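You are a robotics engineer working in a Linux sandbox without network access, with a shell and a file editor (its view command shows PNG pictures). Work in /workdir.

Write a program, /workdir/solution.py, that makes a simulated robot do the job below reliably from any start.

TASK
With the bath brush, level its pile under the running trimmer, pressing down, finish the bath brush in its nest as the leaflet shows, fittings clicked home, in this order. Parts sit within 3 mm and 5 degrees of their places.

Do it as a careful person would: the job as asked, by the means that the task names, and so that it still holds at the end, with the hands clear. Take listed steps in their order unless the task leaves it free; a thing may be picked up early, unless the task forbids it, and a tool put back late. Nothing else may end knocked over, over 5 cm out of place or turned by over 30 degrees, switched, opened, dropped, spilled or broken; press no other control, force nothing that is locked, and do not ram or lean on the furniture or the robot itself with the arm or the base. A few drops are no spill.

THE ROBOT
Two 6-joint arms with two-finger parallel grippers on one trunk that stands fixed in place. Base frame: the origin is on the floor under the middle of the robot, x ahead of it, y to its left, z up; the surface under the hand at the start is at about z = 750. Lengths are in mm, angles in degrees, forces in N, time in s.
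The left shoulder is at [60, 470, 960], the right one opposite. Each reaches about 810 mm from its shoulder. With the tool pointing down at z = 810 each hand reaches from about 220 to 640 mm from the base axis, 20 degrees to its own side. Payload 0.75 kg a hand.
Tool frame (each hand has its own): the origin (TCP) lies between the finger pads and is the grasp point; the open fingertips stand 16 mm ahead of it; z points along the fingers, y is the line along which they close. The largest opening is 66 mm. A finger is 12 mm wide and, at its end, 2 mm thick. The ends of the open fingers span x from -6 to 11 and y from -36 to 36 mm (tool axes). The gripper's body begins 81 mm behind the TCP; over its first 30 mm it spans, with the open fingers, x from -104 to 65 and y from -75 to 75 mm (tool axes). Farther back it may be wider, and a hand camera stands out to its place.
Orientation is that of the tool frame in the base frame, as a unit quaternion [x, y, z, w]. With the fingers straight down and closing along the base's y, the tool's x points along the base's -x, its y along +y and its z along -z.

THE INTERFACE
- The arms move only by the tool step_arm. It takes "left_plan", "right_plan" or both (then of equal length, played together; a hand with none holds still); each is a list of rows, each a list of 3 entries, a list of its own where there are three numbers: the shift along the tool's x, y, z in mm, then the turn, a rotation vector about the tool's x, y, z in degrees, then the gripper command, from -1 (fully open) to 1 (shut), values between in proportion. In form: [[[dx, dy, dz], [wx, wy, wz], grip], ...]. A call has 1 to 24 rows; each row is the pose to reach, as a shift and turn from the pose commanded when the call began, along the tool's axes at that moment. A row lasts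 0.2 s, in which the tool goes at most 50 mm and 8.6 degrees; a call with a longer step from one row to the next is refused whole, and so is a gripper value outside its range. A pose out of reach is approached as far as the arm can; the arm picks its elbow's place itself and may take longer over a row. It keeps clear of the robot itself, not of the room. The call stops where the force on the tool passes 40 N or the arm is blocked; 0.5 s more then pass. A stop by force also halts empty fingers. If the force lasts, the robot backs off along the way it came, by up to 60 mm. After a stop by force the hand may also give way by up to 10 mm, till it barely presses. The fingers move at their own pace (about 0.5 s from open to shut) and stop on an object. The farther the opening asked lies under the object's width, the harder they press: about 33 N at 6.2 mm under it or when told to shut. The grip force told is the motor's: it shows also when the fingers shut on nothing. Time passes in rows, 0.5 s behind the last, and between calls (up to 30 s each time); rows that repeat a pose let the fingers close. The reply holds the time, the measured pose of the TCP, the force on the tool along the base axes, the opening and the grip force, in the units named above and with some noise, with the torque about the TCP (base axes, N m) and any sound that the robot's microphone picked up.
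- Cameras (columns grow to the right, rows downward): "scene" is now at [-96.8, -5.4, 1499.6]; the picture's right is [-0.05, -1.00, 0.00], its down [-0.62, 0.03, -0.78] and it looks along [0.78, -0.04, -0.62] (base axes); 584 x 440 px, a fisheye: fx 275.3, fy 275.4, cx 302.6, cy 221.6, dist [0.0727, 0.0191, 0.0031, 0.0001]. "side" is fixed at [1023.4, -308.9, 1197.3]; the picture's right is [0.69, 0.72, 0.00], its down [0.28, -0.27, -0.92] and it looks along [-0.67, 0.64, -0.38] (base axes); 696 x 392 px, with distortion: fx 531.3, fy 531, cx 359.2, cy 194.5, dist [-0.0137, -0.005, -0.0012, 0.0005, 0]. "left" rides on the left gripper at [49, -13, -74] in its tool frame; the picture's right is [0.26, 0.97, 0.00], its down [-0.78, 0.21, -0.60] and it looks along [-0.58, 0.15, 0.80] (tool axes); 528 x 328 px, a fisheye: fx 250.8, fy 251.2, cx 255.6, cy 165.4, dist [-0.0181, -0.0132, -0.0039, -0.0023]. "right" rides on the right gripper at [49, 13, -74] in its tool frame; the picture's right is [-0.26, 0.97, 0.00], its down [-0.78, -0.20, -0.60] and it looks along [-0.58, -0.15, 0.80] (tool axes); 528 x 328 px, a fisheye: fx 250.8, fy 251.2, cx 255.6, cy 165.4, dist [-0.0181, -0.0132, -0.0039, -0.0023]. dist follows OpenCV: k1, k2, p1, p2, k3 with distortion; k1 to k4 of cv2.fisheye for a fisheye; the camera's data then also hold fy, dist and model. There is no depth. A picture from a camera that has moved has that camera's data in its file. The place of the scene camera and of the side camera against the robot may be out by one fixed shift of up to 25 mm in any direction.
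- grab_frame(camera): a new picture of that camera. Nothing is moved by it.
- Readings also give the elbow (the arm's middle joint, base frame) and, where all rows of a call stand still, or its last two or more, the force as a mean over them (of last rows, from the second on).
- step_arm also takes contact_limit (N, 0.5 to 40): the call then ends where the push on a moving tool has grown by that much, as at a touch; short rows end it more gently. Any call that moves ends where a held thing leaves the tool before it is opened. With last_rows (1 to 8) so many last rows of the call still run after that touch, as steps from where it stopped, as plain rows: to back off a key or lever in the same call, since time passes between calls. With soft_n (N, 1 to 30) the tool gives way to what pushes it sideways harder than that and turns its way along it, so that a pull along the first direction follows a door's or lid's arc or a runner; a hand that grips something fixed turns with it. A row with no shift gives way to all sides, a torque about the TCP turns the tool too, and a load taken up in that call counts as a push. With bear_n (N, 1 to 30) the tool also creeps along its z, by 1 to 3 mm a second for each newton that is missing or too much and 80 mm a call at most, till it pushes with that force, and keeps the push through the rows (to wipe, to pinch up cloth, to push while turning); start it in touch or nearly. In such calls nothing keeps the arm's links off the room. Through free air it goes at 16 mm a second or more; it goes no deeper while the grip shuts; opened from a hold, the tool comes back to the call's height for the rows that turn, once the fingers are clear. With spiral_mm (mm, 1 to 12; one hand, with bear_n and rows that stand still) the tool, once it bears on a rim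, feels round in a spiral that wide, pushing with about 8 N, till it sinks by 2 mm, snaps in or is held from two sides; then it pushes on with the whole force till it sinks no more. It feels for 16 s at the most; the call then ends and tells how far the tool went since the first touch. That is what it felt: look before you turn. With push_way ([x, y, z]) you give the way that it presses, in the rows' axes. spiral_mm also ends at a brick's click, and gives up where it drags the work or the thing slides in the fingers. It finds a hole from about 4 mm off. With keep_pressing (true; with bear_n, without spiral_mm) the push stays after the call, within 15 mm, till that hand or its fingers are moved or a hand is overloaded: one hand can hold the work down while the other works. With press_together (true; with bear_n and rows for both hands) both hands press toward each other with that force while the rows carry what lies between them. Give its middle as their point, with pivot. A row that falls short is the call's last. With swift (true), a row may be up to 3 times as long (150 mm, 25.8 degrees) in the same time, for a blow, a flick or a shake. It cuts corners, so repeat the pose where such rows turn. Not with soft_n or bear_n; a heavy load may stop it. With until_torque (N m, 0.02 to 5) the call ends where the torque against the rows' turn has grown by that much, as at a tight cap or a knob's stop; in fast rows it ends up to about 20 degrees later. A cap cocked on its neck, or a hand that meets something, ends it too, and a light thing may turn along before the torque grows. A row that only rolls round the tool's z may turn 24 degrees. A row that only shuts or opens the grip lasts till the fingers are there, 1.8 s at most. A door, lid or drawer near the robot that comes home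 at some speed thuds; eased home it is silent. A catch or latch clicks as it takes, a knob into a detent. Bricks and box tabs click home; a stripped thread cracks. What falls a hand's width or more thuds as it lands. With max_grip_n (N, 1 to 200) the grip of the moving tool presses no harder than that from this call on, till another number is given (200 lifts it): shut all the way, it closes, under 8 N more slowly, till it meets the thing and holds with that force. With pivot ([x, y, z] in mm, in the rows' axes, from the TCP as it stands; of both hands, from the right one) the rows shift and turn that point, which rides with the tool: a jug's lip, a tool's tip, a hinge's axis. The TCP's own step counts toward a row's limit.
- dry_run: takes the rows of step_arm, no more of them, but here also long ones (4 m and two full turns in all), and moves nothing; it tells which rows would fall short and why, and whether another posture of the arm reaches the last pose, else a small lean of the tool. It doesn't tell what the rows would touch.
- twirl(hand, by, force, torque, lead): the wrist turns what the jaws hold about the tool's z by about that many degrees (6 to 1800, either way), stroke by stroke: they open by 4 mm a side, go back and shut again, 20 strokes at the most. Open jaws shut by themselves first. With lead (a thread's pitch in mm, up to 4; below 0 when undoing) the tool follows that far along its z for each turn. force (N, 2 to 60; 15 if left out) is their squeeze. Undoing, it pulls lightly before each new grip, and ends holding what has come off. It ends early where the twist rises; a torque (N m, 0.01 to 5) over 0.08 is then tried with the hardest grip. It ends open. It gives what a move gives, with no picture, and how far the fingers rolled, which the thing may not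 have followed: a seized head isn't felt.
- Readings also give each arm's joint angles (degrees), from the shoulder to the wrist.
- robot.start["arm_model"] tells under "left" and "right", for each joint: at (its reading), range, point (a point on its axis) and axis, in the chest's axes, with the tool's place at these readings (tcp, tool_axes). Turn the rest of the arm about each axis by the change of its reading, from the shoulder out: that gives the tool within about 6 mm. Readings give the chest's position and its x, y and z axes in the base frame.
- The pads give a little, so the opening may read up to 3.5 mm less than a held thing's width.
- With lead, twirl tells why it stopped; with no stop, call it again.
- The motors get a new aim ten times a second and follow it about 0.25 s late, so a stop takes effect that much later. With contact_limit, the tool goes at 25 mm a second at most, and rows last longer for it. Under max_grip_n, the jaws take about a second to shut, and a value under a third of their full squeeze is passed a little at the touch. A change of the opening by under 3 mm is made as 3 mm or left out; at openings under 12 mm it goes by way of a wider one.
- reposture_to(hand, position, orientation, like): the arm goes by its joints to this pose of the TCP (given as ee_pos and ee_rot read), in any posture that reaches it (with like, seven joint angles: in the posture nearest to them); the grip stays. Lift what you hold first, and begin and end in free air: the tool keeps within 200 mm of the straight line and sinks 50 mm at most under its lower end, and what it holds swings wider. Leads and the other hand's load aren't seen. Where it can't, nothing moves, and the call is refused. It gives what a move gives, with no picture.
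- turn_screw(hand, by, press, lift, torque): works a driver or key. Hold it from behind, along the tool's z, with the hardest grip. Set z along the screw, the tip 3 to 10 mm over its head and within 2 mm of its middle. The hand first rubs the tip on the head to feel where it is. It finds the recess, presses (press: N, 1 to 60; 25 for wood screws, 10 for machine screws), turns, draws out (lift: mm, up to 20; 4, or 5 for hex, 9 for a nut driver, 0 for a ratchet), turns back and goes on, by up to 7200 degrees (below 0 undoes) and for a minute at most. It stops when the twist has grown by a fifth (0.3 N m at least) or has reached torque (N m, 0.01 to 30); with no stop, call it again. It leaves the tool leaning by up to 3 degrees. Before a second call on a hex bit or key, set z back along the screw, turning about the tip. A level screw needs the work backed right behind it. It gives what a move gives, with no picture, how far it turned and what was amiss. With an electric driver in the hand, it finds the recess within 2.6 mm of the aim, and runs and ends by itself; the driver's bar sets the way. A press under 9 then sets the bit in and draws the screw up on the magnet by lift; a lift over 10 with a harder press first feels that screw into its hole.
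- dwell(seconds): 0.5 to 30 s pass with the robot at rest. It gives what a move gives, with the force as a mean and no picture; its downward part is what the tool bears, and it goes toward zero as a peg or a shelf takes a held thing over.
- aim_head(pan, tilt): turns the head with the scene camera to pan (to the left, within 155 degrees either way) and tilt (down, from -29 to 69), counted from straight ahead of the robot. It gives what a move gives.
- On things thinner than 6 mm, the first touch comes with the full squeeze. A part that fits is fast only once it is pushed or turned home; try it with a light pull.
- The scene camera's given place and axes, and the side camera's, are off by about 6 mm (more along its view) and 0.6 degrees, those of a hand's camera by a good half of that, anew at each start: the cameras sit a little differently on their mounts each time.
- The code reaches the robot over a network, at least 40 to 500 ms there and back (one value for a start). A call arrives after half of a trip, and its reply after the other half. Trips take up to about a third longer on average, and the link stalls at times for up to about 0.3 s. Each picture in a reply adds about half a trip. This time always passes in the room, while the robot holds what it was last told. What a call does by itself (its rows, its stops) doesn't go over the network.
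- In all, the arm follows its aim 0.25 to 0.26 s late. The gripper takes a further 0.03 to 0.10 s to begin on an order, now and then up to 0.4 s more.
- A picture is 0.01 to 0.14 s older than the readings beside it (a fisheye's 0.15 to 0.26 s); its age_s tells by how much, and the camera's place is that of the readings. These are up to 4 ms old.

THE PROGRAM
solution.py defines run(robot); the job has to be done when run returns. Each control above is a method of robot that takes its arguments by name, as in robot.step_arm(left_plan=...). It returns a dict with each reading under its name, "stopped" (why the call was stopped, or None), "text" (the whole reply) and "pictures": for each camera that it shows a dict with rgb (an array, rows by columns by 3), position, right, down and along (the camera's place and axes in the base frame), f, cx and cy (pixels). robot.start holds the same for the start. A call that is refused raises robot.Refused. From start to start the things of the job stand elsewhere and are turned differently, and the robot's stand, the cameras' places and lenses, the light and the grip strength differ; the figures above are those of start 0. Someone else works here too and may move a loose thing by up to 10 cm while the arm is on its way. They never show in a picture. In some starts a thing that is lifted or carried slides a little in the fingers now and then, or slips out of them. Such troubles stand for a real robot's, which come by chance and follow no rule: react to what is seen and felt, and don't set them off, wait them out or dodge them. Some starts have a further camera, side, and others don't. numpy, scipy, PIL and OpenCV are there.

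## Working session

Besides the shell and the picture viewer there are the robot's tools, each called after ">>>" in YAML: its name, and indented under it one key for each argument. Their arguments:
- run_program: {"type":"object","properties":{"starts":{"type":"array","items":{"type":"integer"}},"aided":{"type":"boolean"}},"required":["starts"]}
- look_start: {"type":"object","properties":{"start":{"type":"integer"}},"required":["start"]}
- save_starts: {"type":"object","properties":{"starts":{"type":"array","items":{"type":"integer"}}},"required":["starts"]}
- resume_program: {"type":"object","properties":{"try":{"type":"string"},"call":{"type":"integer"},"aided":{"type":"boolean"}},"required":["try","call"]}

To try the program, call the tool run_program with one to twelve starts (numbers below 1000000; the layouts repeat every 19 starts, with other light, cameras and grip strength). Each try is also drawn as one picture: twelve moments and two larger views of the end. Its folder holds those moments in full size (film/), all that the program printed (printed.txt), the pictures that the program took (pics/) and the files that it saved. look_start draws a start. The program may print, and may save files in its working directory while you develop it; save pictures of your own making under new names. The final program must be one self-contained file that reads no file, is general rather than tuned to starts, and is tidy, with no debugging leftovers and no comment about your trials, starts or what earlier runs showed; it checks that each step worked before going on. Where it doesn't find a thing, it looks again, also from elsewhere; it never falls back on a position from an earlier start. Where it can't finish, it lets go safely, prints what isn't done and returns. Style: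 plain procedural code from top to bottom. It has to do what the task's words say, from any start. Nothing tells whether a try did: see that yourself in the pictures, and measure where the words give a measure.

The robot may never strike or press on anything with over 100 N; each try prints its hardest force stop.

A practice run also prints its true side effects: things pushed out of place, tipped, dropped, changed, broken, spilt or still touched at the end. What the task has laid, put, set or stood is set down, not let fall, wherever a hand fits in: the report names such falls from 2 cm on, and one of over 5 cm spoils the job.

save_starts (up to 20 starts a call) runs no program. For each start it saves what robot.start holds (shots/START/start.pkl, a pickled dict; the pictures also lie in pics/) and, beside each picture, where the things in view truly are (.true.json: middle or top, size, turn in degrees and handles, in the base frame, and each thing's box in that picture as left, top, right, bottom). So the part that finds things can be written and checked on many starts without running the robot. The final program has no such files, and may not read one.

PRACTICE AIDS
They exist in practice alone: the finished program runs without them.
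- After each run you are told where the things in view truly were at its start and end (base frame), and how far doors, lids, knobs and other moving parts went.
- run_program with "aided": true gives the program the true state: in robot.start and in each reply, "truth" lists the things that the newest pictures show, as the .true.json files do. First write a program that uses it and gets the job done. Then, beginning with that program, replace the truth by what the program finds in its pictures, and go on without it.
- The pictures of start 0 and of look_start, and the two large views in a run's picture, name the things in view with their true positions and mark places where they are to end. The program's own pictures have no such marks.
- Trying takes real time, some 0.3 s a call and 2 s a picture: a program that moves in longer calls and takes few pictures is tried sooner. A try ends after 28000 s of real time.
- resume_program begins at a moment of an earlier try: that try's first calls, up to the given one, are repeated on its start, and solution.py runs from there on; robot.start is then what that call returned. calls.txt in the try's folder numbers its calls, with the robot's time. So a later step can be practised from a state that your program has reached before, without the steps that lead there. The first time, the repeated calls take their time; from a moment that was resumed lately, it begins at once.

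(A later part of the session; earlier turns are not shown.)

```bash
cd /workdir; cat src/p3_move.py
```

```text
# ---------------------------------------------------------------- the arms

UPPER, FORE, WRIST, KINK = 305.85, 300.0, 199.7, 11.23
LOW = np.array([-170, -95, 27, -80, -60, -165.0])
HIGH = np.array([170, 70, 160, 80, 122, 165.0])
STIFF = np.array([43, 265, 227, 10.6, 37, 10.4]) * 1000 * RAD  # N mm for each degree off the command
STICK = np.array([0.31, 0.5, 0.46, 0.14, 0.11, 0.3])  # degrees that friction holds a joint back
TIPS = np.array([4.7, 0, 13.6])  # from the TCP to the middle of the fingertips, the origin of a hand


def arm(h, q):
    """The tool in the axes of the shoulder, for one set of joint angles or many."""
    q, s = np.moveaxis(q, -1, 0), SIDE[h]
    return (turn('ZY', s * q[0], q[1] + KINK) @ up(UPPER) @ turn('Y', q[2] - KINK) @ up(FORE)
            @ turn('ZYZ', s * q[3], q[4], s * q[5]) @ up(WRIST))


def jacobian(h, q):
    return np.array([gap(T) for T in inv(arm(h, q)) @ arm(h, q + np.eye(6) / 100)]).T * 100


def misreading(h):
    return S['x'][S['nodes'][h + ' joints']['at']]


def hand_at(h, q):
    """Where the hand truly is when its joints read q."""
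    return world(h + ' shoulder') @ arm(h, q + misreading(h)) @ between(h + ' joints', h)


def joints_for(h, T):
    """What the joints have to read for the hand to be truly at T (one pose or many)."""
    T = inv(world(h + ' shoulder')) @ T @ between(h, h + ' joints')
    x, y, z = np.moveaxis(T[..., :3, 3] - WRIST * T[..., :3, 2], -1, 0)
    stretched = (UPPER + FORE) * np.cos((LOW[2] + misreading(h)[2] - KINK) * RAD / 2)
    d = np.clip(np.sqrt(x * x + y * y + z * z), 10, stretched)
    waist, slope = heading((x, y)), heading((z, np.hypot(x, y)))
    u = np.arccos((UPPER ** 2 + d * d - FORE ** 2) / (2 * UPPER * d)) / RAD
    f = np.arccos((FORE ** 2 + d * d - UPPER ** 2) / (2 * FORE * d)) / RAD
    M, s = inv(turn('ZY', waist, slope + f)) @ T, SIDE[h]
    # A nearly straight wrist does not swing sideways; the waist makes up for that.
    a, b = M[..., 0, 2], M[..., 1, 2]
    roll = heading((a * a + 0.03 * np.exp(-25 * a * a), a * b))
    M = turn('Z', -roll) @ M
    waist = waist + heading((norm(T[..., :2, 3], axis=-1), WRIST * M[..., 1, 2]))
    q = [s * waist, slope - u - KINK, u + f + KINK, s * roll,
         heading((M[..., 2, 2], M[..., 0, 2])), s * heading((M[..., 1, 1], M[..., 1, 0]))]
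    return np.stack(q, -1) - misreading(h)


def strain(q):
    """By how many degrees the joints lie outside their working range."""
    return (np.maximum(LOW - q, 0) + np.maximum(q - HIGH, 0)).sum(-1)


def shortfall(h, q, T):
    """By how much the joint angles q miss the pose T or their working range."""
    return strain(q) + norm((hand_at(h, q) - T)[..., :3, :] * (20, 20, 20, 1), axis=(-2, -1))


def give(h, q, force, point=TIPS):
    """How far the joints yield to a force (room axes) at a point of the tool."""
    f = arm(h, q + misreading(h))[:3, :3].T @ force
    return np.r_[f / RAD, np.cross(point, f)] @ jacobian(h, q + misreading(h)) / STIFF


def sag(h, q):
    """How far the joints yield to the weight of the arm and its load."""
    upper, fore = np.sin((q[1] + KINK) * RAD), np.sin((q[1] + q[2]) * RAD)
    own = np.array([0, 0.85 * upper + 0.25 * fore, 0.3 * fore, 0, 0, 0]) + give(h, q, (0, 0, -3), (-15, 0, -90))
    if held(h) == 'brush':
        return own + give(h, q, (0, 0, -1.2), put(between(h + ' joints', 'brush'), (55, 0, 10)))
    return own


def command(h, q, way=0, force=(0, 0, 0)):
    """The command under which the joints, moving that way, come to read q and the fingertips push with a force."""
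    bent = sag(h, q)
    friction = np.maximum(STICK, bent * (0, 0.65, 0, 0, 0, 0))
    return q - bent - S['lag'][h] + friction * way + give(h, q, force)


def note_pose(h, T, q):
    """Take over a reading of the tool's pose; it is finer than the joints' own readings q."""
    J, w = jacobian(h, q), np.array([1, 1, 1, 0.3, 0.3, 0.3])
    miss = gap(inv(S['nodes'][h + ' shoulder']['T'] @ arm(h, q)) @ T)
    q = q + np.linalg.solve(J.T * w @ J + 0.02 * np.eye(6), J.T * w @ miss)
    keep = np.exp(-norm(q - S['q'].get(h, q)) / 60 - 0.01)
    doubt(h, np.sqrt(1 - keep ** 2) * np.array([1, 1, 1, 0.25, 0.25, 0.25]), keep)
    S['q'][h] = q


def listen(reply):
    heard = reply['text'].partition('heard')[2].partition('\n')[0]
    S['clicked'] |= 'snap' in heard or 'click' in heard


def note(reply):
    S['reply'] = reply
    listen(reply)
    for h in HANDS:
        T = frame(reply[h + '_ee_pos'], Rot.from_quat(reply[h + '_ee_rot']).as_matrix())
        note_pose(h, T, np.delete(reply[h + '_joint angles'], 2))
        for sign, side in (('-', -1), ('+', 1)):
            place(f'{h} finger {sign}', h, flat(y=side * width(h) / 2), (0.1, 0.4, 0.1, 0.2, 0.1, 0.1))


def width(h):
    return S['reply'][h + '_width']


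def held(h):
    return next((name for name in LAID_OUT if S['nodes'].get(name, {}).get('parent') == h), None)


def play(h, commands):
    """Send joint commands, one for each row. False if the arm was stopped."""
    aims = [S['aim'][h]]
    for q in commands:
        step = gap(inv(arm(h, aims[-1])) @ arm(h, q))
        aims += list(np.linspace(aims[-1], q, 2 + int(max(norm(step[:3]) / 48, norm(step[3:]) / 8.3)))[1:])
    for i in range(0, len(aims) - 1, 24):
        poses = arm(h, np.array(aims[i:i + 25]))
        rows = [[d[:3].tolist(), d[3:].tolist(), S['grip'][h]] for d in map(gap, inv(poses[0]) @ poses[1:])]
        note(S['robot'].step_arm(**{h + '_plan': rows}))
        if S['reply']['stopped'] or 'out of reach' in S['reply']['text']:
            S['aim'][h] = S['q'][h]
            S['adrift'].add(h)
            return False
    S['aim'][h] = aims[-1]
    return True


def anchor(h):
    """Rows count from the last command, which a stop changes: set it anew, in free air."""
    if h in S['adrift']:
        S['adrift'].remove(h)
        S['aim'][h] = command(h, S['q'][h])
        T = S['nodes'][h + ' shoulder']['T'] @ arm(h, S['aim'][h])
        note(S['robot'].reposture_to(hand=h, position=T[:3, 3].tolist(), like=list(S['reply'][h + '_joint angles']),
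                                     orientation=Rot.from_matrix(T[:3, :3]).as_quat().tolist()))


def paced(h, path, speed):
    """A joint path cut into rows that start and end softly; speed is a share of the fastest."""
    T = arm(h, path)
    turned = Rot.from_matrix((inv(T[:-1]) @ T[1:])[:, :3, :3]).magnitude() / RAD
    step = np.max([norm(np.diff(T[:, :3, 3], axis=0), axis=1) / 42, turned / 7.5,
                   abs(np.diff(path, axis=0)).max(1) / 9], axis=0)
    done = np.r_[0, np.cumsum(step / speed + 1e-6)]
    pace = np.ones(1) if done[-1] < 0.5 else np.r_[0.5, np.ones(int(done[-1] - 0.25)), 0.55, 0.2]
    at = np.cumsum(pace) / pace.sum() * done[-1]
    return np.stack([np.interp(at, done, joint) for joint in path.T], 1)


def follow(h, rows, forces):
    """Make the joints read these rows, while the fingertips push with these forces (room axes)."""
    last, way, commands = S['q'][h], np.zeros(6), []
    for q, force in zip(rows, forces):
        pull = q + give(h, q, force)
        moved = abs(pull - last) > 0.05
        way, last = np.where(moved, np.sign(pull - last), way), np.where(moved, pull, last)
        commands.append(command(h, q, way, force))
    return play(h, commands + commands[-1:])


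def drive(h, path, speed=1.0, push=(0, 0, 0), learn=0.0):
    """Go along a joint path. In free air, the share learn of the miss goes to correct later commands."""
    rows = paced(h, np.vstack([S['q'][h], path]), speed)
    S['lag'][h] *= np.exp(-abs(rows[-1] - S['q'][h]) / 150)
    free = follow(h, rows, [push] * len(rows))
    if free:
        S['lag'][h] += learn * np.clip(S['q'][h] - rows[-1], -0.8, 0.8)
    return free


def press(h, q, *forces):
    """Bear down on what the hand touches when its joints read q."""
    return follow(h, [q] * len(forces), [(0, 0, -force) for force in forces])


def line(h, *poses):
    """The joint path that takes the hand straight from pose to pose."""
    start, steps = world(h), []
    for T in poses:
        steps += [start @ nudge(gap(inv(start) @ T) * t) for t in np.linspace(0.1, 1, 10)]
        start = T
    path = joints_for(h, np.array(steps))
    if shortfall(h, path, np.array(steps)).max() > strain(S['q'][h]) + 20:
        raise Trouble(f'the {h} arm cannot reach')
    return path


def settle(h, T, within, tries=3):
    """Correct the hand till it stands at T."""
    for _ in range(tries):
        path = line(h, T)
        miss = gap(inv(hand_at(h, path[-1])) @ world(h))
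        if norm(miss * (1, 1, 1, 0.4, 0.4, 0.6)) < within or not drive(h, path, 0.3, learn=0.15):
            break


def lift(h, by):
    drive(h, line(h, up(by) @ world(h)), 0.1 if held(h) else 0.4)
    anchor(h)


def jaws(h, opening):
    """Open or shut the fingers, with no push left on the arm."""
    S['grip'][h] = float(np.clip(1 - opening / 33, -1, 1))
    play(h, [command(h, S['q'][h])] * 3)


# ---------------------------------------------------------------- keeping clear

FINGER_BALLS = np.array([[2.5, 1, -3, 3], [-2.5, 1, -3, 3], [4, 3, -13, 4], [-5, 3, -13, 4], [5, 7, -25, 6],
                         [-8, 6, -25, 6], [6, 11, -39, 8], [-11, 9, -39, 8], [8, 15, -56, 12], [-15, 13, -56, 11],
                         [11, 15, -70, 13], [-17, 15, -70, 13], [-2, 15, -87, 20]])
BODY_BALLS = np.array([[-4, y, -110, 23] for y in (-58, -30, 0, 30, 58)] + [[-6, 0, z, 30] for z in (-143, -178)]
                      + [[-87, 0, -117, 31], [-54, 0, -138, 22], [-19, -66, -104, 11], [-19, 66, -104, 11]], float)
PART_BALLS = {'brush': [[x, y, z, 14] for z in (14, 33) for x, y, _ in ring(31, 0, n=8)]
                       + [[x, y, 9, 9] for x in range(57, 196, 26) for y in (-8, 8)],
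              'grip': [[x, y, 5.5, 5.5] for x in (-36, 0, 36) for y in (-7, 7)]}


def obstacles(without=None, above=0):
    """The faces of all bulk in the room that reaches above a level, ten for each body."""
    bodies = []
    for name in ['room'] + S['shown']:
        if name != without and not any(rides_on(name, h) for h in HANDS):
            T = world(name)
            bodies += [np.resize(part['planes'], (10, 4)) @ inv(T) for part in BULK[kind(name)]
                       if put(T, part['v'])[:, 2].max() > above]
    return np.float32(bodies).transpose(1, 0, 2)


def hand_balls(h, opening, name=None, T=None):
    """Balls (x, y, z, radius) that fill the hand, and the part that it holds at T."""
    one = FINGER_BALLS + (0, opening / 2, 0, 0)
    balls = [BODY_BALLS, one, one * (1, -1, 1, 1), [[47, 14 * SIDE[h], -97, 14]]]
    if name:
        part = np.array(PART_BALLS.get(name, [[0, 0, 4, 4]]), float)
        balls.append(np.c_[put(T, part[:, :3]), part[:, 3]])
    return np.vstack(balls)


def room_round(T, balls, faces):
    """The least room round the balls, for each of many poses."""
    P = np.float32((T @ np.c_[balls[:, :3], np.ones(len(balls))].T).transpose(1, 0, 2).reshape(4, -1))
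    outside = faces[0] @ P
    for face in faces[1:]:
        np.maximum(outside, face @ P, out=outside)
    return (outside.min(0).reshape(len(T), -1) - balls[:, 3]).min(1)


def clearance(h, q, balls, faces):
    """The least room round the hand and the forearm, for each of many sets of joint angles."""
    waist, shoulder, elbow = (q + misreading(h)).T[:3]
    forearm = (world(h + ' shoulder') @ turn('ZY', SIDE[h] * waist, shoulder + KINK) @ up(UPPER)
               @ turn('Y', elbow - KINK))
    along = np.array([[0, y, z, 21 if z else 32] for z in range(0, 301, 30) for y in (-14, 14)])
    return np.minimum(room_round(hand_at(h, q), balls, faces), room_round(forearm, along, faces))


def route(h, start, goal):
    """A joint path, bent as far as is needed to keep clear of the room."""
    name, t = held(h), np.linspace(0, 1, 25)
    opening = max(width(h), 33 * (1 - S['grip'][h]))
    balls, faces = hand_balls(h, opening, name, name and local(name)), obstacles()
    straight = np.linspace(start, goal, len(t))
    waves = np.sin(np.pi * np.outer(t, (1, 2, 3))) / (1, 2, 3)
    ends = clearance(h, straight[[0, -1]], balls, faces)
    climb = min(150, norm(goal - start))
    wanted = np.minimum(25, np.minimum(ends[0] + climb * t, ends[1] + climb * (1 - t)) - 2)
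    bends = np.zeros((1, 3, 6))
    for k in range(20):
        paths = straight + waves @ bends
        short = np.maximum(wanted - clearance(h, paths.reshape(-1, 6), balls, faces).reshape(-1, len(t)), 0)
        cost = norm(np.diff(paths, axis=1), axis=2).sum(1) + (short ** 2).sum(1) / 3 + 10 * strain(paths).sum(1)
        order = np.argsort(cost)[:5]
        if short[order[0]].max() < 5 and (k == 0 or k > 4):
            break
        fresh = S['rng'].normal(size=(45, 3, 6)) * (1, 1, 1, 0, 1, 0.5) * (2 + climb / 12) * 0.88 ** k
        bends = np.vstack([bends[order], S['rng'].choice(bends[order], 45) + fresh])
    if (wanted - short[order[0]]).min() < min(3, ends.min() - 5):
        raise Trouble(f'no free way for the {h} arm')
    return paths[order[0]]


def travel(h, T, speed=1.0):
    """Go to a pose through free air."""
    goal = joints_for(h, T)
    if shortfall(h, goal, T) > 20:
        raise Trouble(f'the {h} arm cannot reach')
    anchor(h)
    if not drive(h, route(h, S['q'][h], goal), speed, learn=0.15):
        raise Trouble(f'the {h} arm was stopped on its way')
```

```bash
cd /workdir; cat src/p4_start.py src/p5_job.py
```

```text
# ---------------------------------------------------------------- the first look round

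REST = np.array([75, -30, 108, 0, 95, 30.0])
HEAD_VIEWS = ((12, 44), (0, 52), (28, 40), (-20, 44))


def wake(robot):
    """Start the filter, draw both arms back, and learn how the hands' cameras see the fingers."""
    S.update(robot=robot, nodes={}, x=np.zeros(0), cov=np.zeros((0, 0)), shown=[], q={}, aim={}, adrift=set(HANDS),
             grip=dict.fromkeys(HANDS, -1.0), lag={h: np.zeros(6) for h in HANDS}, clicked=False,
             rng=np.random.default_rng(0))
    start = robot.start
    place('scene camera', 'room', camera_pose(start['pictures']['scene']), (14, 14, 14, 0.5, 0.5, 0.5))
    for h in HANDS:
        hand = frame(start[h + '_ee_pos'], Rot.from_quat(start[h + '_ee_rot']).as_matrix()) @ frame(TIPS)
        place(h + ' shoulder', 'room', flat(60, -470 * SIDE[h], 960), (2, 2, 2, 0.2, 0.2, 0))
        place(h + ' joints', h + ' shoulder', None, (1.3, 1.5, 2.5, 2.8, 2.5, 3))
        place(h + ' flange', h + ' joints', frame(TIPS), (1.2, 1.2, 1.5, 0.3, 0.3, 0))
        place(h, h + ' flange', np.eye(4), (1, 1, 1, 0.25, 0.25, 0.25))
        place(h + ' camera', h, inv(hand) @ camera_pose(start['pictures'][h]), (2.3, 2.3, 4.8, 0.3, 0.3, 0.3))
    note(start)
    for h in HANDS:
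        # The joints' errors largely cancel at the fingertips.
        J = (adjoint(inv(world(h))) @ twists(h))[:3]
        S['cov'] -= S['cov'] @ J.T @ inv(J @ S['cov'] @ J.T + 50 * np.eye(3)) @ J @ S['cov']
        see_fingers(h)


def see_fingers(h):
    """The fingers' edges are those that stay while the arm draws back and the background changes."""
    anchor(h)
    pics, path = [picture(h)], [S['q'][h] - (0, 10, 0, 0, 0, 0)]
    for pitch in (65, 5, 35, REST[4]):
        drive(h, path + [np.r_[REST[:4], pitch, REST[5]]])
        pics, path = pics + [picture(h)], []
    lasting = np.mean([np.maximum(nearness(pic, 'any'), nearness(pic, 'grey')) for pic in pics], 0)
    align(dict(pics[0], dark=lasting), h, 3000)
    if max(min(fit(pic, [h + ' finger -', h + ' finger +'], reach=3).values()) for pic in pics) < 0.3:
        raise Trouble(f'the {h} camera does not show the fingers')
    doubt(h + ' camera', (0.3, 0.3, 0.6, 0, 0, 0))


def rest(h):
    if abs(S['q'][h] - REST).max() > 5:
        travel(h, hand_at(h, REST))


def brushes(pic, level):
    """The poses on a level that would make the blue patches of a picture the brush's handle."""
    return [T @ turn('Z', yaw) @ flat(-95, 0, -12) for T in patches(pic, 'blue', level + 12) for yaw in (0, 180)]


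def survey():
    """Find the board, the trimmer and the leaflet with the head's camera."""
    place('board', 'room', np.eye(4))
    for name in ('brush', 'grip'):
        place(name, 'board', flat(*LAID_OUT[name]), (1, 1, 0.1, 0.1, 0.1, 1))
    for pan, tilt in HEAD_VIEWS:
        note(S['robot'].aim_head(pan=pan, tilt=tilt))
        before, pic = belief(), picture('scene')
        boards = [T @ inv(local('brush')) for T in brushes(pic, BOARD_Z)]
        if seek(pic, 'board', boards * 2, (15, 15, 0, 0, 0, 3), 0.72) > 0.5:
            trimmers = [flat(*T[:2, 3] - (0, y), TRIMMER_Z)
                        for T in patches(pic, 'green', TRIMMER_Z + 60) for y in (270, 190)]
            if seek(pic, 'trimmer', trimmers, (45, 45, 1, 0.1, 0.1, 4), 0.5, n=2000) > 0.42:
                break
        restore(before)
    else:
        raise Trouble('the board or the trimmer is not to be seen')
    x, y = world('board')[:2, 3]
    beside = flat(x - 95, y + 500, BENCH_Z)
    if seek(pic, 'leaflet', [beside] * 2, (25, 30, 0, 0, 0, 5), 0.5) < 0.25:
        place('leaflet', 'room', beside @ flat(y=-20))
    for name in list(LAID_OUT)[2:]:
        place(name, 'board', flat(*LAID_OUT[name]), (1, 1, 0.1, 0.1, 0.1, 1))
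    fit(pic, [name for name in S['shown'] if 'finger' not in name])
    for h in HANDS:
        look(h, 'board')


# ---------------------------------------------------------------- taking and setting down

# Where a part is held, how far up the fingers, how wide it is there, by which step the hand
# may be turned round it, and by which turn it looks the same again.
GRASP = {'brush': ((78, 0, 10), 5, 34, 180, 360), 'grip': ((0, 0, 8), 3.5, 24, 180, 180),
         'rivet': ((0, 0, 25.3), 3, 11.5, 15, 15), 'pad': ((0, 0, 15.7), 3, 19.5, 15, 15),
         'eyelet': ((0, 0, 19.9), 3, 18, 15, 15), 'loop': ((0, 0, 24.5), 6, 4.5, 180, 180)}


def across(name):
    return GRASP[kind(name)][2]


def grasp_pose(point, bite, yaw, tilt):
    return flat(*point, yaw) @ turn('Y', 180 - tilt) @ up(bite)


def hindrance(h, T, opening, faces):
    """How far each of many poses is out of reach or cramped, and its joint angles."""
    q, balls = joints_for(h, T), hand_balls(h, opening)
    balls[:, 3] += np.clip(-0.15 * balls[:, 2] - 2, -2, 12)
    return 10 * shortfall(h, q, T) + 10 * np.maximum(-clearance(h, q, balls, faces), 0), q


def awkwardness(h, T, opening, faces):
    """How badly each of many poses suits fine work, and its joint angles."""
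    cost, q = hindrance(h, T, opening, faces)
    straight = np.maximum(60 - q[:, 2], 0) ** 2 + np.maximum(35 - q[:, 4], 0) ** 2
    return cost + 180 - lean(T) + straight / 15 + abs(q[:, 3]) / 3 + abs(q[:, 5]) / 30, q


def choose(name, goal):
    """The hand and the grasp that suit both taking and putting, and that grasp as seen from the goal."""
    point, bite, _, step, alike = GRASP[kind(name)]
    yaw, tilt = grid(range(0, 360, step), range(-40, 41, 8))
    G, faces, options = grasp_pose(point, bite, yaw, tilt), obstacles(name), []
    for h in HANDS:
        (a, qa), (b, qb) = (awkwardness(h, T @ G, across(name) + 16, faces) for T in (world(name), goal))
        cost = 0.6 * a[:, None] + b + 0.08 * abs(qa[:, None] - qb).max(2) + 0.04 * abs(qa - S['q'][h]).max(1)[:, None]
        cost += 2.2 * np.maximum(8 - tilt, 0) * (name not in PART_BALLS)
        cost[(tilt[:, None] != tilt) | ((yaw[:, None] - yaw) % alike != 0)] = np.inf
        i, j = np.unravel_index(cost.argmin(), cost.shape)
        options.append((cost[i, j], h, G[i], G[j]))
    return min(options, key=lambda option: option[0])[1:]


def viewpoint(h, target, headings, slopes, distances):
    """The easiest pose from which a hand's camera looks past its fingers at a point, and its cost."""
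    way, slope, distance, roll = grid(headings, slopes, distances, range(0, 360, 15))
    T = frame(target) @ turn('ZYZ', way, 90 + slope, roll) @ up(-distance) @ turn('X', -15) @ inv(local(h + ' camera'))
    q, balls = joints_for(h, T), hand_balls(h, 66)
    cost = 10 * shortfall(h, q, T) + lacking(35 - clearance(h, q, balls, obstacles()), (50 - q[:, 2]) / 3)
    cost += abs(q[:, 3]) / 5 + abs(q[:, 5]) / 20 + distance / 5
    return cost.min(), T[cost.argmin()]


def look(h, *rough):
    return fit(picture(h), rough=rough)


def spot(h, name, *rough):
    """Make sure that a part is where it is believed to be."""
    if look(h, *rough)[name] < 0.2:
        raise Lost(f'the {name} is not where it was')


def watch(h, *rough, shaken=1.0):
    """Make sure that the hand still holds its part, and see how it lies in the fingers."""
    name = held(h)
    if not -3.8 < width(h) - across(name) < 2:
        raise Lost(f'the {name} is not in the fingers')
    swing = 5 if GRASP[kind(name)][3] < 180 else 1.5
    doubt(name, shaken * np.array([0.7, 0.15, 0.5, swing / 2, swing, 0.5]), axes=inv(local(name)) @ up(-3))
    before = belief()
    if look(h, *rough, *[name] * (shaken >= 1))[name] < 0.3 and shaken < 5:
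        restore(before)
        watch(h, *rough, shaken=5)


def take(h, name, G, as_held=None, above=45):
    """Grasp a part at G. One that looks the same when turned counts as grasped at as_held."""
    rest(HANDS[h == 'left'])
    S['grip'][h] = 1 - (across(name) + 22) / 33
    travel(h, up(above) @ world(name) @ G)
    spot(h, name, S['nodes'][name]['parent'])
    drive(h, line(h, up(4) @ world(name) @ G), 0.5, learn=0.15)
    spot(h, name)
    settle(h, world(name) @ G, 2 if name == 'brush' else 1.3)
    T = between(h, name) @ G
    jaws(h, 0)
    place(name, h, flat(y=-T[1, 3]) @ T @ inv(G if as_held is None else as_held), (0.3, 0.3, 0.3, 0.5, 0.5, 1))
    watch(h)


def over(h, parent, seat, by):
    """The pose of the hand that brings its part so far over a seat."""
    return up(by) @ world(parent) @ seat @ inv(local(held(h)))


def offset(name, parent, seat):
    return gap(inv(seat) @ between(parent, name))


def carry(h, parent, seat, by):
    lift(h, 22)
    watch(h)
    travel(h, over(h, parent, seat, by), 0.6)
    watch(h, 'trimmer' if parent == 'trimmer' else 'board')


def aim(h, parent, seat, heights, within):
    """Lower the held part by eye to these heights over its seat, and correct it at the last."""
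    for by in heights + heights[-1:] * 5:
        drive(h, line(h, over(h, parent, seat, by)), 0.3, learn=0.15)
        watch(h, shaken=0.35)
        miss = offset(held(h), parent, up(heights[-1]) @ seat)
        if norm(miss * (1, 1, 0.4, 0.2, 0.2, 0.3)) < within:
            break


def let_go(h, parent, level=None):
    """Open the fingers and lift them off. A part on a level face lies flat on it."""
    name = held(h)
    T = between(parent, name)
    if level is None:
        place(name, parent, T, (1, 1, 1, 1.5, 1.5, 1.5))
    else:
        place(name, parent, flat(*T[:2, 3], level, heading(T[:, 0])), (1.5, 1.5, 0.2, 0.2, 0.2, 1))
    jaws(h, across(name) + 16)
    lift(h, 25)
    spot(h, name, name)


def set_down(h, parent, seat, G, force):
    """Lay the brush down with the hand tilted as at G, even where it has drooped in the fingers."""
    drive(h, line(h, world(parent) @ seat @ frame(between('brush', h)[:3, 3], G[:3, :3])), 0.1, (0, 0, -force))
    watch(h, shaken=3)
    let_go(h, parent, 0)


# ---------------------------------------------------------------- levelling the pile

# The track of the brush's head on the trimmer's table, where the drum lies along x = 0. It brushes
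# the offcuts aside, so that none gets under the drum, and bends round the guide post behind it.
TRACK = np.array([(-113, 50), (-107, 40), (-108, -2), (-60, -12), (-25, -12), (5, -4), (22, 10), (37, 24)], float)
TABLE_SIDES = solid(None, TABLE + (0, 0, 500), TABLE - (0, 0, 500))['planes']


def outward(parent, x, y, skew=0):
    """Poses of the brush on the board or the trimmer's table, with its handle to the left shoulder."""
    back = between(parent, 'left shoulder')[:, 3]
    return flat(x, y, 0, heading((back[0] - x, back[1] - y)) + skew)


def backing(T):
    """How far poses (trimmer's axes) lie inside the edge of its table."""
    return -(T[..., 3] @ TABLE_SIDES.T).max(-1)


def lacking(*amounts):
    return (np.maximum(amounts, 0) ** 2).sum(0)


def turning_place(G):
    """A free place on the board where the left hand can hold the brush from behind, at G."""
    x, y, skew = grid(np.arange(-180, 181, 10.0), np.arange(-72, 73, 9.0), range(-30, 31, 10))
    seats = outward('board', x, y, skew)
    body = np.array([[0, 0, 4, 42]] + [[along, 0, 4, 18] for along in range(50, 190, 15)])
    room = room_round(world('board') @ seats, body, obstacles('brush', BOARD_Z + 4))
    overhang = (abs(seats @ (90, 0, 0, 1))[:, :2] - (229, 109)).max(1)
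    cost = lacking(22 - room, overhang + 10) + abs(y) / 20
    for above in (0, 45):
        cramped, q = hindrance('left', up(above) @ world('board') @ seats @ G, 56, obstacles('brush'))
        cost += cramped + lacking(q[:, 2] - 135, 70 - q[:, 2]) / 20 + abs(q[:, 3]) / 10
    return seats[cost.argmin()]


def carrying_grasp():
    """The grasp nearest to the brush's middle with which it can be laid on the trimmer's table."""
    seat = world('trimmer') @ outward('trimmer', *TRACK[0])
    grasps = grasp_pose((np.linspace(112, 136, 9), 0, 6.5), 0, 180, np.linspace(30, 54, 9))
    easy = joints_for('left', up(20) @ seat @ grasps)[:, 2] > 45
    return grasps[easy.argmax() if easy.any() else -1]


def plan_stroke():
    """The grasp at the handle's end and the track of the brush with which the arm reaches far enough.

    The hand has to pass the trimmer's column, and its camera, which hangs low, the table.
    """
    swing = np.array([0, 8, 16])
    y = TRACK[:, 1] + swing[:, None] * np.maximum(TRACK[:, 0] / TRACK[-1, 0], 0) ** 1.5
    tracks = outward('trimmer', TRACK[:, 0], y)
    balls, options = hand_balls('left', across('brush')), []
    low, tall = obstacles('brush', TRIMMER_Z - 80), obstacles('brush', TRIMMER_Z + 12)
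    for along, tilt in zip(*grid((171, 177, 183, 189), range(56, 89, 4))):
        G = grasp_pose((along, 0, 12), 0, 180, tilt)
        T = world('trimmer') @ tracks.reshape(-1, 4, 4) @ G
        q = joints_for('left', T)
        hand = hand_at('left', q)
        cost = 20 * shortfall('left', q, T) + lacking(
            (16 - room_round(hand, balls, tall)) / 2, (10 - clearance('left', q, balls[:1], tall)) / 2,
            (14 - room_round(hand, balls[-1:], low)) / 1.5, 4 - room_round(hand, balls, low), (55 - q[:, 2]) / 3)
        cost = cost.reshape(y.shape).sum(1) + swing
        options.append((cost.min() + (along - 171) ** 2 / 12 + tilt / 2, G, tracks[cost.argmin()]))
    return min(options, key=lambda option: option[0])[1:]


def slide(track, G, force):
    """Slide the brush over the trimmer's table, bearing down as hard as will not tip it over the edge."""
    for a, b in zip(track @ G, track[1:] @ G):
        down = min(force, 70 / max(5 - min(backing(a), backing(b)), 1))
        way = (world('trimmer') @ (b - a))[:2, 3]
        path = np.linspace(S['q']['left'], joints_for('left', world('trimmer') @ b), 3)
        if not drive('left', path, 0.15, np.r_[0.15 * (down + 1.5) * way / (norm(way) + 1), -down]):
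            raise Trouble('the brush is held up on the trimmer')


def to_trimmer():
    C = carrying_grasp()
    seat = turning_place(C)
    h, G, _ = choose('brush', world('board') @ seat)
    take(h, 'brush', G)
    carry(h, 'board', seat, 14)
    set_down(h, 'board', seat, G, 2)
    take('left', 'brush', C)
    carry('left', 'trimmer', outward('trimmer', *TRACK[0]) @ flat(165), 20)
    seat = outward('trimmer', *TRACK[0])
    for back, by in ((135, 4), (70, 3), (0, 2)):
        aim('left', 'trimmer', seat @ flat(back), [by], 3)
    set_down('left', 'trimmer', seat, C, 0.5)


def level_pile():
    to_trimmer()
    G, track = plan_stroke()
    take('left', 'brush', G, above=25)
    S['grip']['right'] = -1.0
    travel('right', viewpoint('right', put(world('trimmer'), (-70, 0, 20)), range(50, 91, 10), (8, 14), range(260, 461, 40))[1])
    look('right', 'trimmer', 'left')
    slide(track[:4], G, 0.5)
    look('right', 'left')
    watch('left')
    slide(track[[3, *range(3, len(track)), -1]], G, 8)
    watch('left', shaken=3)
    look('right', 'left')
    slide(track[:2:-1], G, 8)
    slide(track[3:1:-1], G, 0.5)
    look('right', 'left')
    watch('left')
    slide(track[2::-1], G, 0.5)
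    look('right', 'left')
    watch('left')
    let_go('left', 'trimmer', 0)


def from_trimmer():
    C = carrying_grasp()
    take('left', 'brush', C, above=25)
    seat = turning_place(C)
    carry('left', 'board', seat, 25)
    aim('left', 'board', seat, [14], 4)
    set_down('left', 'board', seat, C, 2)


def lay_in_nest():
    h, G, _ = choose('brush', world('board') @ NEST)
    take(h, 'brush', G)
    carry(h, 'board', NEST, 18)
    aim(h, 'board', NEST, [11, 9], 1.0)
    set_down(h, 'board', NEST, inv(local('brush')), 2)


# ---------------------------------------------------------------- finishing the brush

# For each fitting: what takes it, where its foot is when it is home, and how deep that is.
SEATS = {**{f'rivet {k + 2}': ('grip', flat(k * RIVET_PITCH, 0, -11.8), 22.8) for k in (-1, 0, 1)},
         'pad': ('brush', flat(PAD_X, 0, 6.3), 11.7), 'eyelet': ('brush', flat(EYELET_X, 0, 0.7), 17.3),
         'loop': ('brush', flat(EYELET_X, 0, 9.1), 14), 'grip': ('brush', flat(GRIP_X, 0, HANDLE_TOP), 2.5)}


def sink(h):
    """Lower the held part step by step while it follows. Tells how far it has gone in."""
    parent, seat, depth = SEATS[held(h)]
    for by in sorted({max(depth - step, 2) for step in (3, 7, 13, 18, 25)}, reverse=True):
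        drive(h, line(h, over(h, parent, seat, by)), 0.1)
        high = offset(held(h), parent, seat)[2]
        if high > by + 2.5:
            break
    return depth - high


def wiggle(h, sideways, down):
    press(h, S['q'][h], np.vstack([ring(sideways / 2, -down, n=8), ring(sideways, -down, n=8), ring(0, -down, n=2)]))


def click_home(h):
    q = S['q'][h]
    for low, high in ((4, 12), (12, 20), (20, 26), (26, 32)):
        if S['clicked'] or not press(h, q, (low + high) / 2, high):
            break


def push_home(h, name):
    """Press a fitting that stands in its hole with the shut fingers."""
    jaws(h, 0)
    top = world(name) @ up(BULK[kind(name)][0]['v'][:, 2].max())
    T = frame(top[:3, 3], world(h)[:3, :3])
    settle(h, up(5) @ T, 1.2)
    drive(h, line(h, T), 0.1, (0, 0, -3))
    click_home(h)
    lift(h, 25)


def lay_grip():
    parent, seat, depth = SEATS['grip']
    h, G, as_held = choose('grip', world(parent) @ seat)
    take(h, 'grip', G, as_held)
    carry(h, parent, seat, 16)
    aim(h, parent, seat, [8, 4.5], 0.7)
    S['clicked'] = False
    drive(h, line(h, over(h, parent, seat, 0)), 0.1, (0, 0, -3))
    watch(h)
    click_home(h)
    watch(h)
    let_go(h, parent)


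def fit_part(name):
    parent, seat, depth = SEATS[name]
    h, G, as_held = choose(name, world(parent) @ seat)
    take(h, name, G, as_held)
    S['clicked'] = False
    for loose in ('brush', 'grip'):
        doubt(loose, (0.7, 0.7, 0.1, 0.1, 0.1, 0.4))
    carry(h, parent, seat, depth + 14)
    for _ in range(8):
        aim(h, parent, seat, [depth + 5, depth + 2], 0.7)
        if sink(h) > 4:
            break
        watch(h, shaken=0.7)
        lift(h, 8)
    else:
        raise Trouble(f'the {name} does not go in')
    for _ in range(3):
        if offset(name, parent, seat)[2] < 5:
            break
        wiggle(h, 1.5, 3)
        drive(h, line(h, over(h, parent, seat, max(2, offset(name, parent, seat)[2] - 7))), 0.1)
    if name == 'loop':
        click_home(h)
    watch(h)
    let_go(h, parent)
    if not S['clicked']:
        push_home(h, name)


def finish_brush():
    lay_in_nest()
    lay_grip()
    for name in list(LAID_OUT)[2:]:
        fit_part(name)
    for h in HANDS:
        rest(h)


def run(robot):
    wake(robot)
    survey()
    level_pile()
    from_trimmer()
    finish_brush()
```

```bash
cd /workdir; cat src/dev.py; cat x11.py xt.py xa.py
```

```text
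# ---------------------------------------------------------------- development only
import pickle, time, traceback, base64, zlib, os
from PIL import Image
np.set_printoptions(precision=1, suppress=True, linewidth=220)
D = dict(n=0, log=[], states={}, pics={})
def say(*a): print(f"[{D['n']} {S.get('reply',{}).get('clock',0):.0f}s]", *a)
def extra(r): return ' | '.join(l[:260] for l in r['text'].split('\n') if l and not l.startswith(('left_','right_','chest','head','clock','stops so far')) and 'joints allow' not in l)
class Spy:
    def __init__(s, robot): s.r = robot; s.start = robot.start; s.Refused = robot.Refused
    def __getattr__(s, k):
        def call(**kw):
            D['states'][D['n']] = zlib.compress(pickle.dumps({a: ({x: y for x, y in b.items() if x != 'pictures'} if a == 'reply' else b) for a, b in S.items() if a != 'robot'}), 1)
            r = getattr(s.r, k)(**kw); D['n'] += 1
            D['log'].append((D['n'], k, kw, {a: b for a, b in r.items() if a != 'pictures'}))
            if k == 'grab_frame': D['pics'][D['n']] = r['pictures'][kw['camera']]
            elif extra(r): say('   TEXT', extra(r))
            if 'truth' in r: D['truth'] = r['truth']
            return r
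        return call
def overlay(pic, tag=''):
    o = outline(pic, S['shown']); off, w = edges(pic, o, 2); k = 2
    im = cv2.resize(np.ascontiguousarray(pic['rgb']), None, fx=k, fy=k, interpolation=cv2.INTER_CUBIC)
    for i, p in enumerate(o['uv']):
        cv2.circle(im, tuple(np.round(((p + .5) * k - .5) * 8).astype(int)), 7, (0, 255, 0) if abs(off[i]) < 1.3 and w[i] > .3 else (255, 0, 255), -1, cv2.LINE_AA, 3)
    Image.fromarray(im).save(f"fit{D['n']:03d}{tag}.jpg", quality=88)
_look = look
def look(h, *a, **k):
    global picture
    keep = picture
    def picture(c): D['pic'] = keep(c); return D['pic']
    try: r = _look(h, *a, **k)
    finally: picture = keep
    overlay(D['pic']); say('look', h[0], ' '.join(f"{k[0] + k[-1]}{v:.2f}" for k, v in r.items() if v > 0), ('held %s' % gap(between(held(h), h) @ turn('Y', 180))) if held(h) else '')
    return r
def tip(h): return world(h)[:3, 3]
def Fr(h): return np.array(S['reply'][h + '_ft_force']).round().astype(int)
_drive = drive
def drive(h, path, speed=1.0, push=(0, 0, 0), **k):
    r = _drive(h, path, speed, push, **k); q = np.atleast_2d(path)[-1]
    D['log'].append((D['n'], 'drive', h, q, S['q'][h].copy(), S['aim'][h].copy(), push if any(push) else None))
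    say('drive', h[0], tip(h).round().astype(int), 'miss', tip(h) - hand_at(h, q)[:3, 3], 'F', Fr(h), 'w', width(h), 'q', S['q'][h].round().astype(int), *(['push', np.array(push)] if any(push) else []))
    return r
_jaws = jaws
def jaws(h, *a, **k):
    p = tip(h); _jaws(h, *a, **k); say('jaws', a, k, width(h), S['reply'][h + '_finger_force'], 'moved', tip(h) - p)
def where(name):
    if name in SEATS: return offset(name, *SEATS[name][:2])
    return gap(between('trimmer', name)) if world(name)[2, 3] > 950 else offset(name, 'board', NEST)
def wrap(fn, info):
    f = globals()[fn]
    def g(*a, **k):
        try: r = f(*a, **k)
        except Trouble as e: say('>', fn, 'RAISED', repr(e)); raise
        say('>', fn, *info(r, *a, **k)); return r
    globals()[fn] = g
TN = {'brush': 'bath brush', 'grip': 'wooden grip', 'rivet': 'brass rivet', 'pad': 'red thumb pad', 'eyelet': 'steel eyelet', 'loop': 'white hanging loop', 'board': 'work board'}
MID = {'brush': (77, 0, 23), 'grip': (0, 0, 5.5), 'rivet': (0, 0, 13.8), 'pad': (0, 0, 9.7), 'eyelet': (0, 0, 11.2), 'loop': (0, 0, 17.7), 'board': (0, 0, -4)}
def true(name):
    c = put(world(name), MID[kind(name)]); L = [t for t in D.get('truth', []) if t['name'] == TN[kind(name)]]
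    if not L: return ''
    t = min(L, key=lambda t: norm(t['centre'] - c))
    return f"TRUE {np.array(t['centre']).astype(int)} yaw {t.get('yaw')} tilt {t.get('tilt')} est-true {c - t['centre']}"
wrap('take', lambda r, h, name, *a, **k: (h, name, 'in hand', gap(between(name, h) @ turn('Y', 180)), 'w', width(h), true(name)))
wrap('aim', lambda r, h, *a, **k: (held(h), where(held(h)), true(held(h))))
wrap('carry', lambda r, h, *a, **k: (held(h), 'in hand', gap(between(held(h), h) @ turn('Y', 180)), true(held(h))))
wrap('sink', lambda r, h: (held(h), 'in by', round(r, 1), where(held(h)), Fr(h), true(held(h))))
wrap('press', lambda r, h, q, *f: (f[-1], between('brush', h)[:3, 3], Fr(h), true(held(h)) if held(h) else ''))
wrap('slide', lambda r, track, G, f: (track[-1][:2, 3], where('brush'), Fr('left'), true('brush')))
wrap('lay_grip', lambda r: (where('grip'), true('grip')))
wrap('let_go', lambda r, h, *a: (D['last'], where(D['last']), true(D['last'])))
_let_go = let_go
def let_go(h, *a): D['last'] = held(h); return _let_go(h, *a)
wrap('fit_part', lambda r, name: (name, 'clicked', S['clicked'], where(name), true(name)))
wrap('lay_in_nest', lambda r: (where('brush'), true('brush')))
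wrap('set_down', lambda r, *a, **k: (where('brush'), true('brush')))
wrap('plan_stroke', lambda r: (r[0][0, 3], round(180 - lean(r[0])), r[1][:, 1, 3], gap(r[1][-1])[5].round()))
wrap('turning_place', lambda r, G: (gap(r)[[0, 1, 5]], G[0, 3], joints_for('left', world('board') @ r @ G).round()))
wrap('choose', lambda r, name, goal: (name, r[0], 'tilt', round(180 - lean(r[1])), joints_for(r[0], world(name) @ r[1]).round(), joints_for(r[0], goal @ r[2]).round()))
_seek = seek
def seek(pic, name, *a, **k):
    r = _seek(pic, name, *a, **k); say('seek', name, round(r, 2), gap(world(name)) if name in S['nodes'] else None)
    if name in S['nodes']: overlay(pic)
    return r
_run = globals().get('run')
def run(robot):
    robot = Spy(robot); D['truth'] = robot.start.get('truth', [])
    try:
        if 'STATE' in globals():
            S.update(pickle.loads(zlib.decompress(base64.b64decode(STATE))), robot=robot); D['n'] = CALL
        (globals().get('trial') or _run)(robot)
    except Exception: print(traceback.format_exc())
    pickle.dump({k: D[k] for k in ('log', 'states', 'pics')}, open('dev.pkl', 'wb'))
    print(' ' * 3000)
def peck(h, cant, back, axis, wig):
    name = held(h); parent, seat, depth = SEATS[name]
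    def P(s, z, a):
        mouth = world(parent) @ seat @ up(depth); A = flat(*mouth[:3, 3], heading(world(h)[:, axis]))
        return A @ flat(s, 0, z) @ turn('Y', a) @ inv(A) @ mouth @ inv(local(name))
    _drive(h, line(h, P(-back, 6, cant)), 0.3, learn=0.15); watch(h, shaken=0.5)
    u = flat(yaw=heading(world(h)[:, axis]))[:3, 0]; dn = np.array([0, 0, -1.])
    st = [(-back, 4, cant, 0, 0), (-back, 2, cant, 0, 0), (-back, 0.5, cant, 0, 0), (-back, 0, cant, 0, 1), (-back, 0, cant, 0, 2)]
    if cant: st += [(-back / 2, 0, cant, .7, 2), (0, 0, cant, 1.4, 2), (0, 0, cant, 2, 2)] + [(0, -1.5 * t, cant - (cant + 1) * t, 1.5, 3) for t in (.2, .4, .6, .8, 1)] + [(0, -1.5, 0, 0, 3)]
    rows = list(joints_for(h, np.array([P(*s[:3]) for s in st]))); F = [s[3] * u + s[4] * dn for s in st]
    if wig: W = [*ring(wig * .6, -2, n=8), *ring(wig, -2, n=8), 2 * dn]; rows += rows[-1:] * len(W); F += W
    follow(h, rows, F); o1 = offset(name, parent, seat); _press(h, S['q'][h], 3, 6); o2 = offset(name, parent, seat)
    say('PECK', name, (cant, back, axis, wig), o1[:3] - (0, 0, depth), o2[:3] - (0, 0, depth), Fr(h), true(name).split('est')[0], where('brush')[[0, 1, 5]])
    watch(h); lift(h, depth + 11 - o2[2]); watch(h)
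def _press(h, q, *forces): return follow(h, [q] * len(forces), [(0, 0, -force) for force in forces])
def aim(h, parent, seat, heights, within):
    for by in heights: drive(h, line(h, over(h, parent, seat, by)), 0.3, learn=0.15); watch(h, shaken=0.35)
def trial(robot):
    wake(robot); survey(); lay_in_nest()
    y = [t for t in robot.start['truth'] if t['name'] == 'work board'][0]['centre'][1]
    name = 'rivet 1' if y < 40 else 'eyelet'
    if name != 'eyelet': lay_grip()
    parent, seat, depth = SEATS[name]
    h, G, as_held = choose(name, world(parent) @ seat); take(h, name, G, as_held); carry(h, parent, seat, depth + 14)
    for k in range(4):
        for v in ((0, 0, 0, 0), (0, 0, 0, 1.7), (10, 2 if name == 'eyelet' else 1, 1, 0), (10, 2 if name == 'eyelet' else 1, 0, 0)):
            doubt('brush', (0.7, 0.7, 0.1, 0.1, 0.1, 0.4)); peck(h, *v)
def trial(robot):
    wake(robot); survey(); level_pile(); from_trimmer(); lay_in_nest()
def trial(robot):
    wake(robot); survey(); finish_brush()
```

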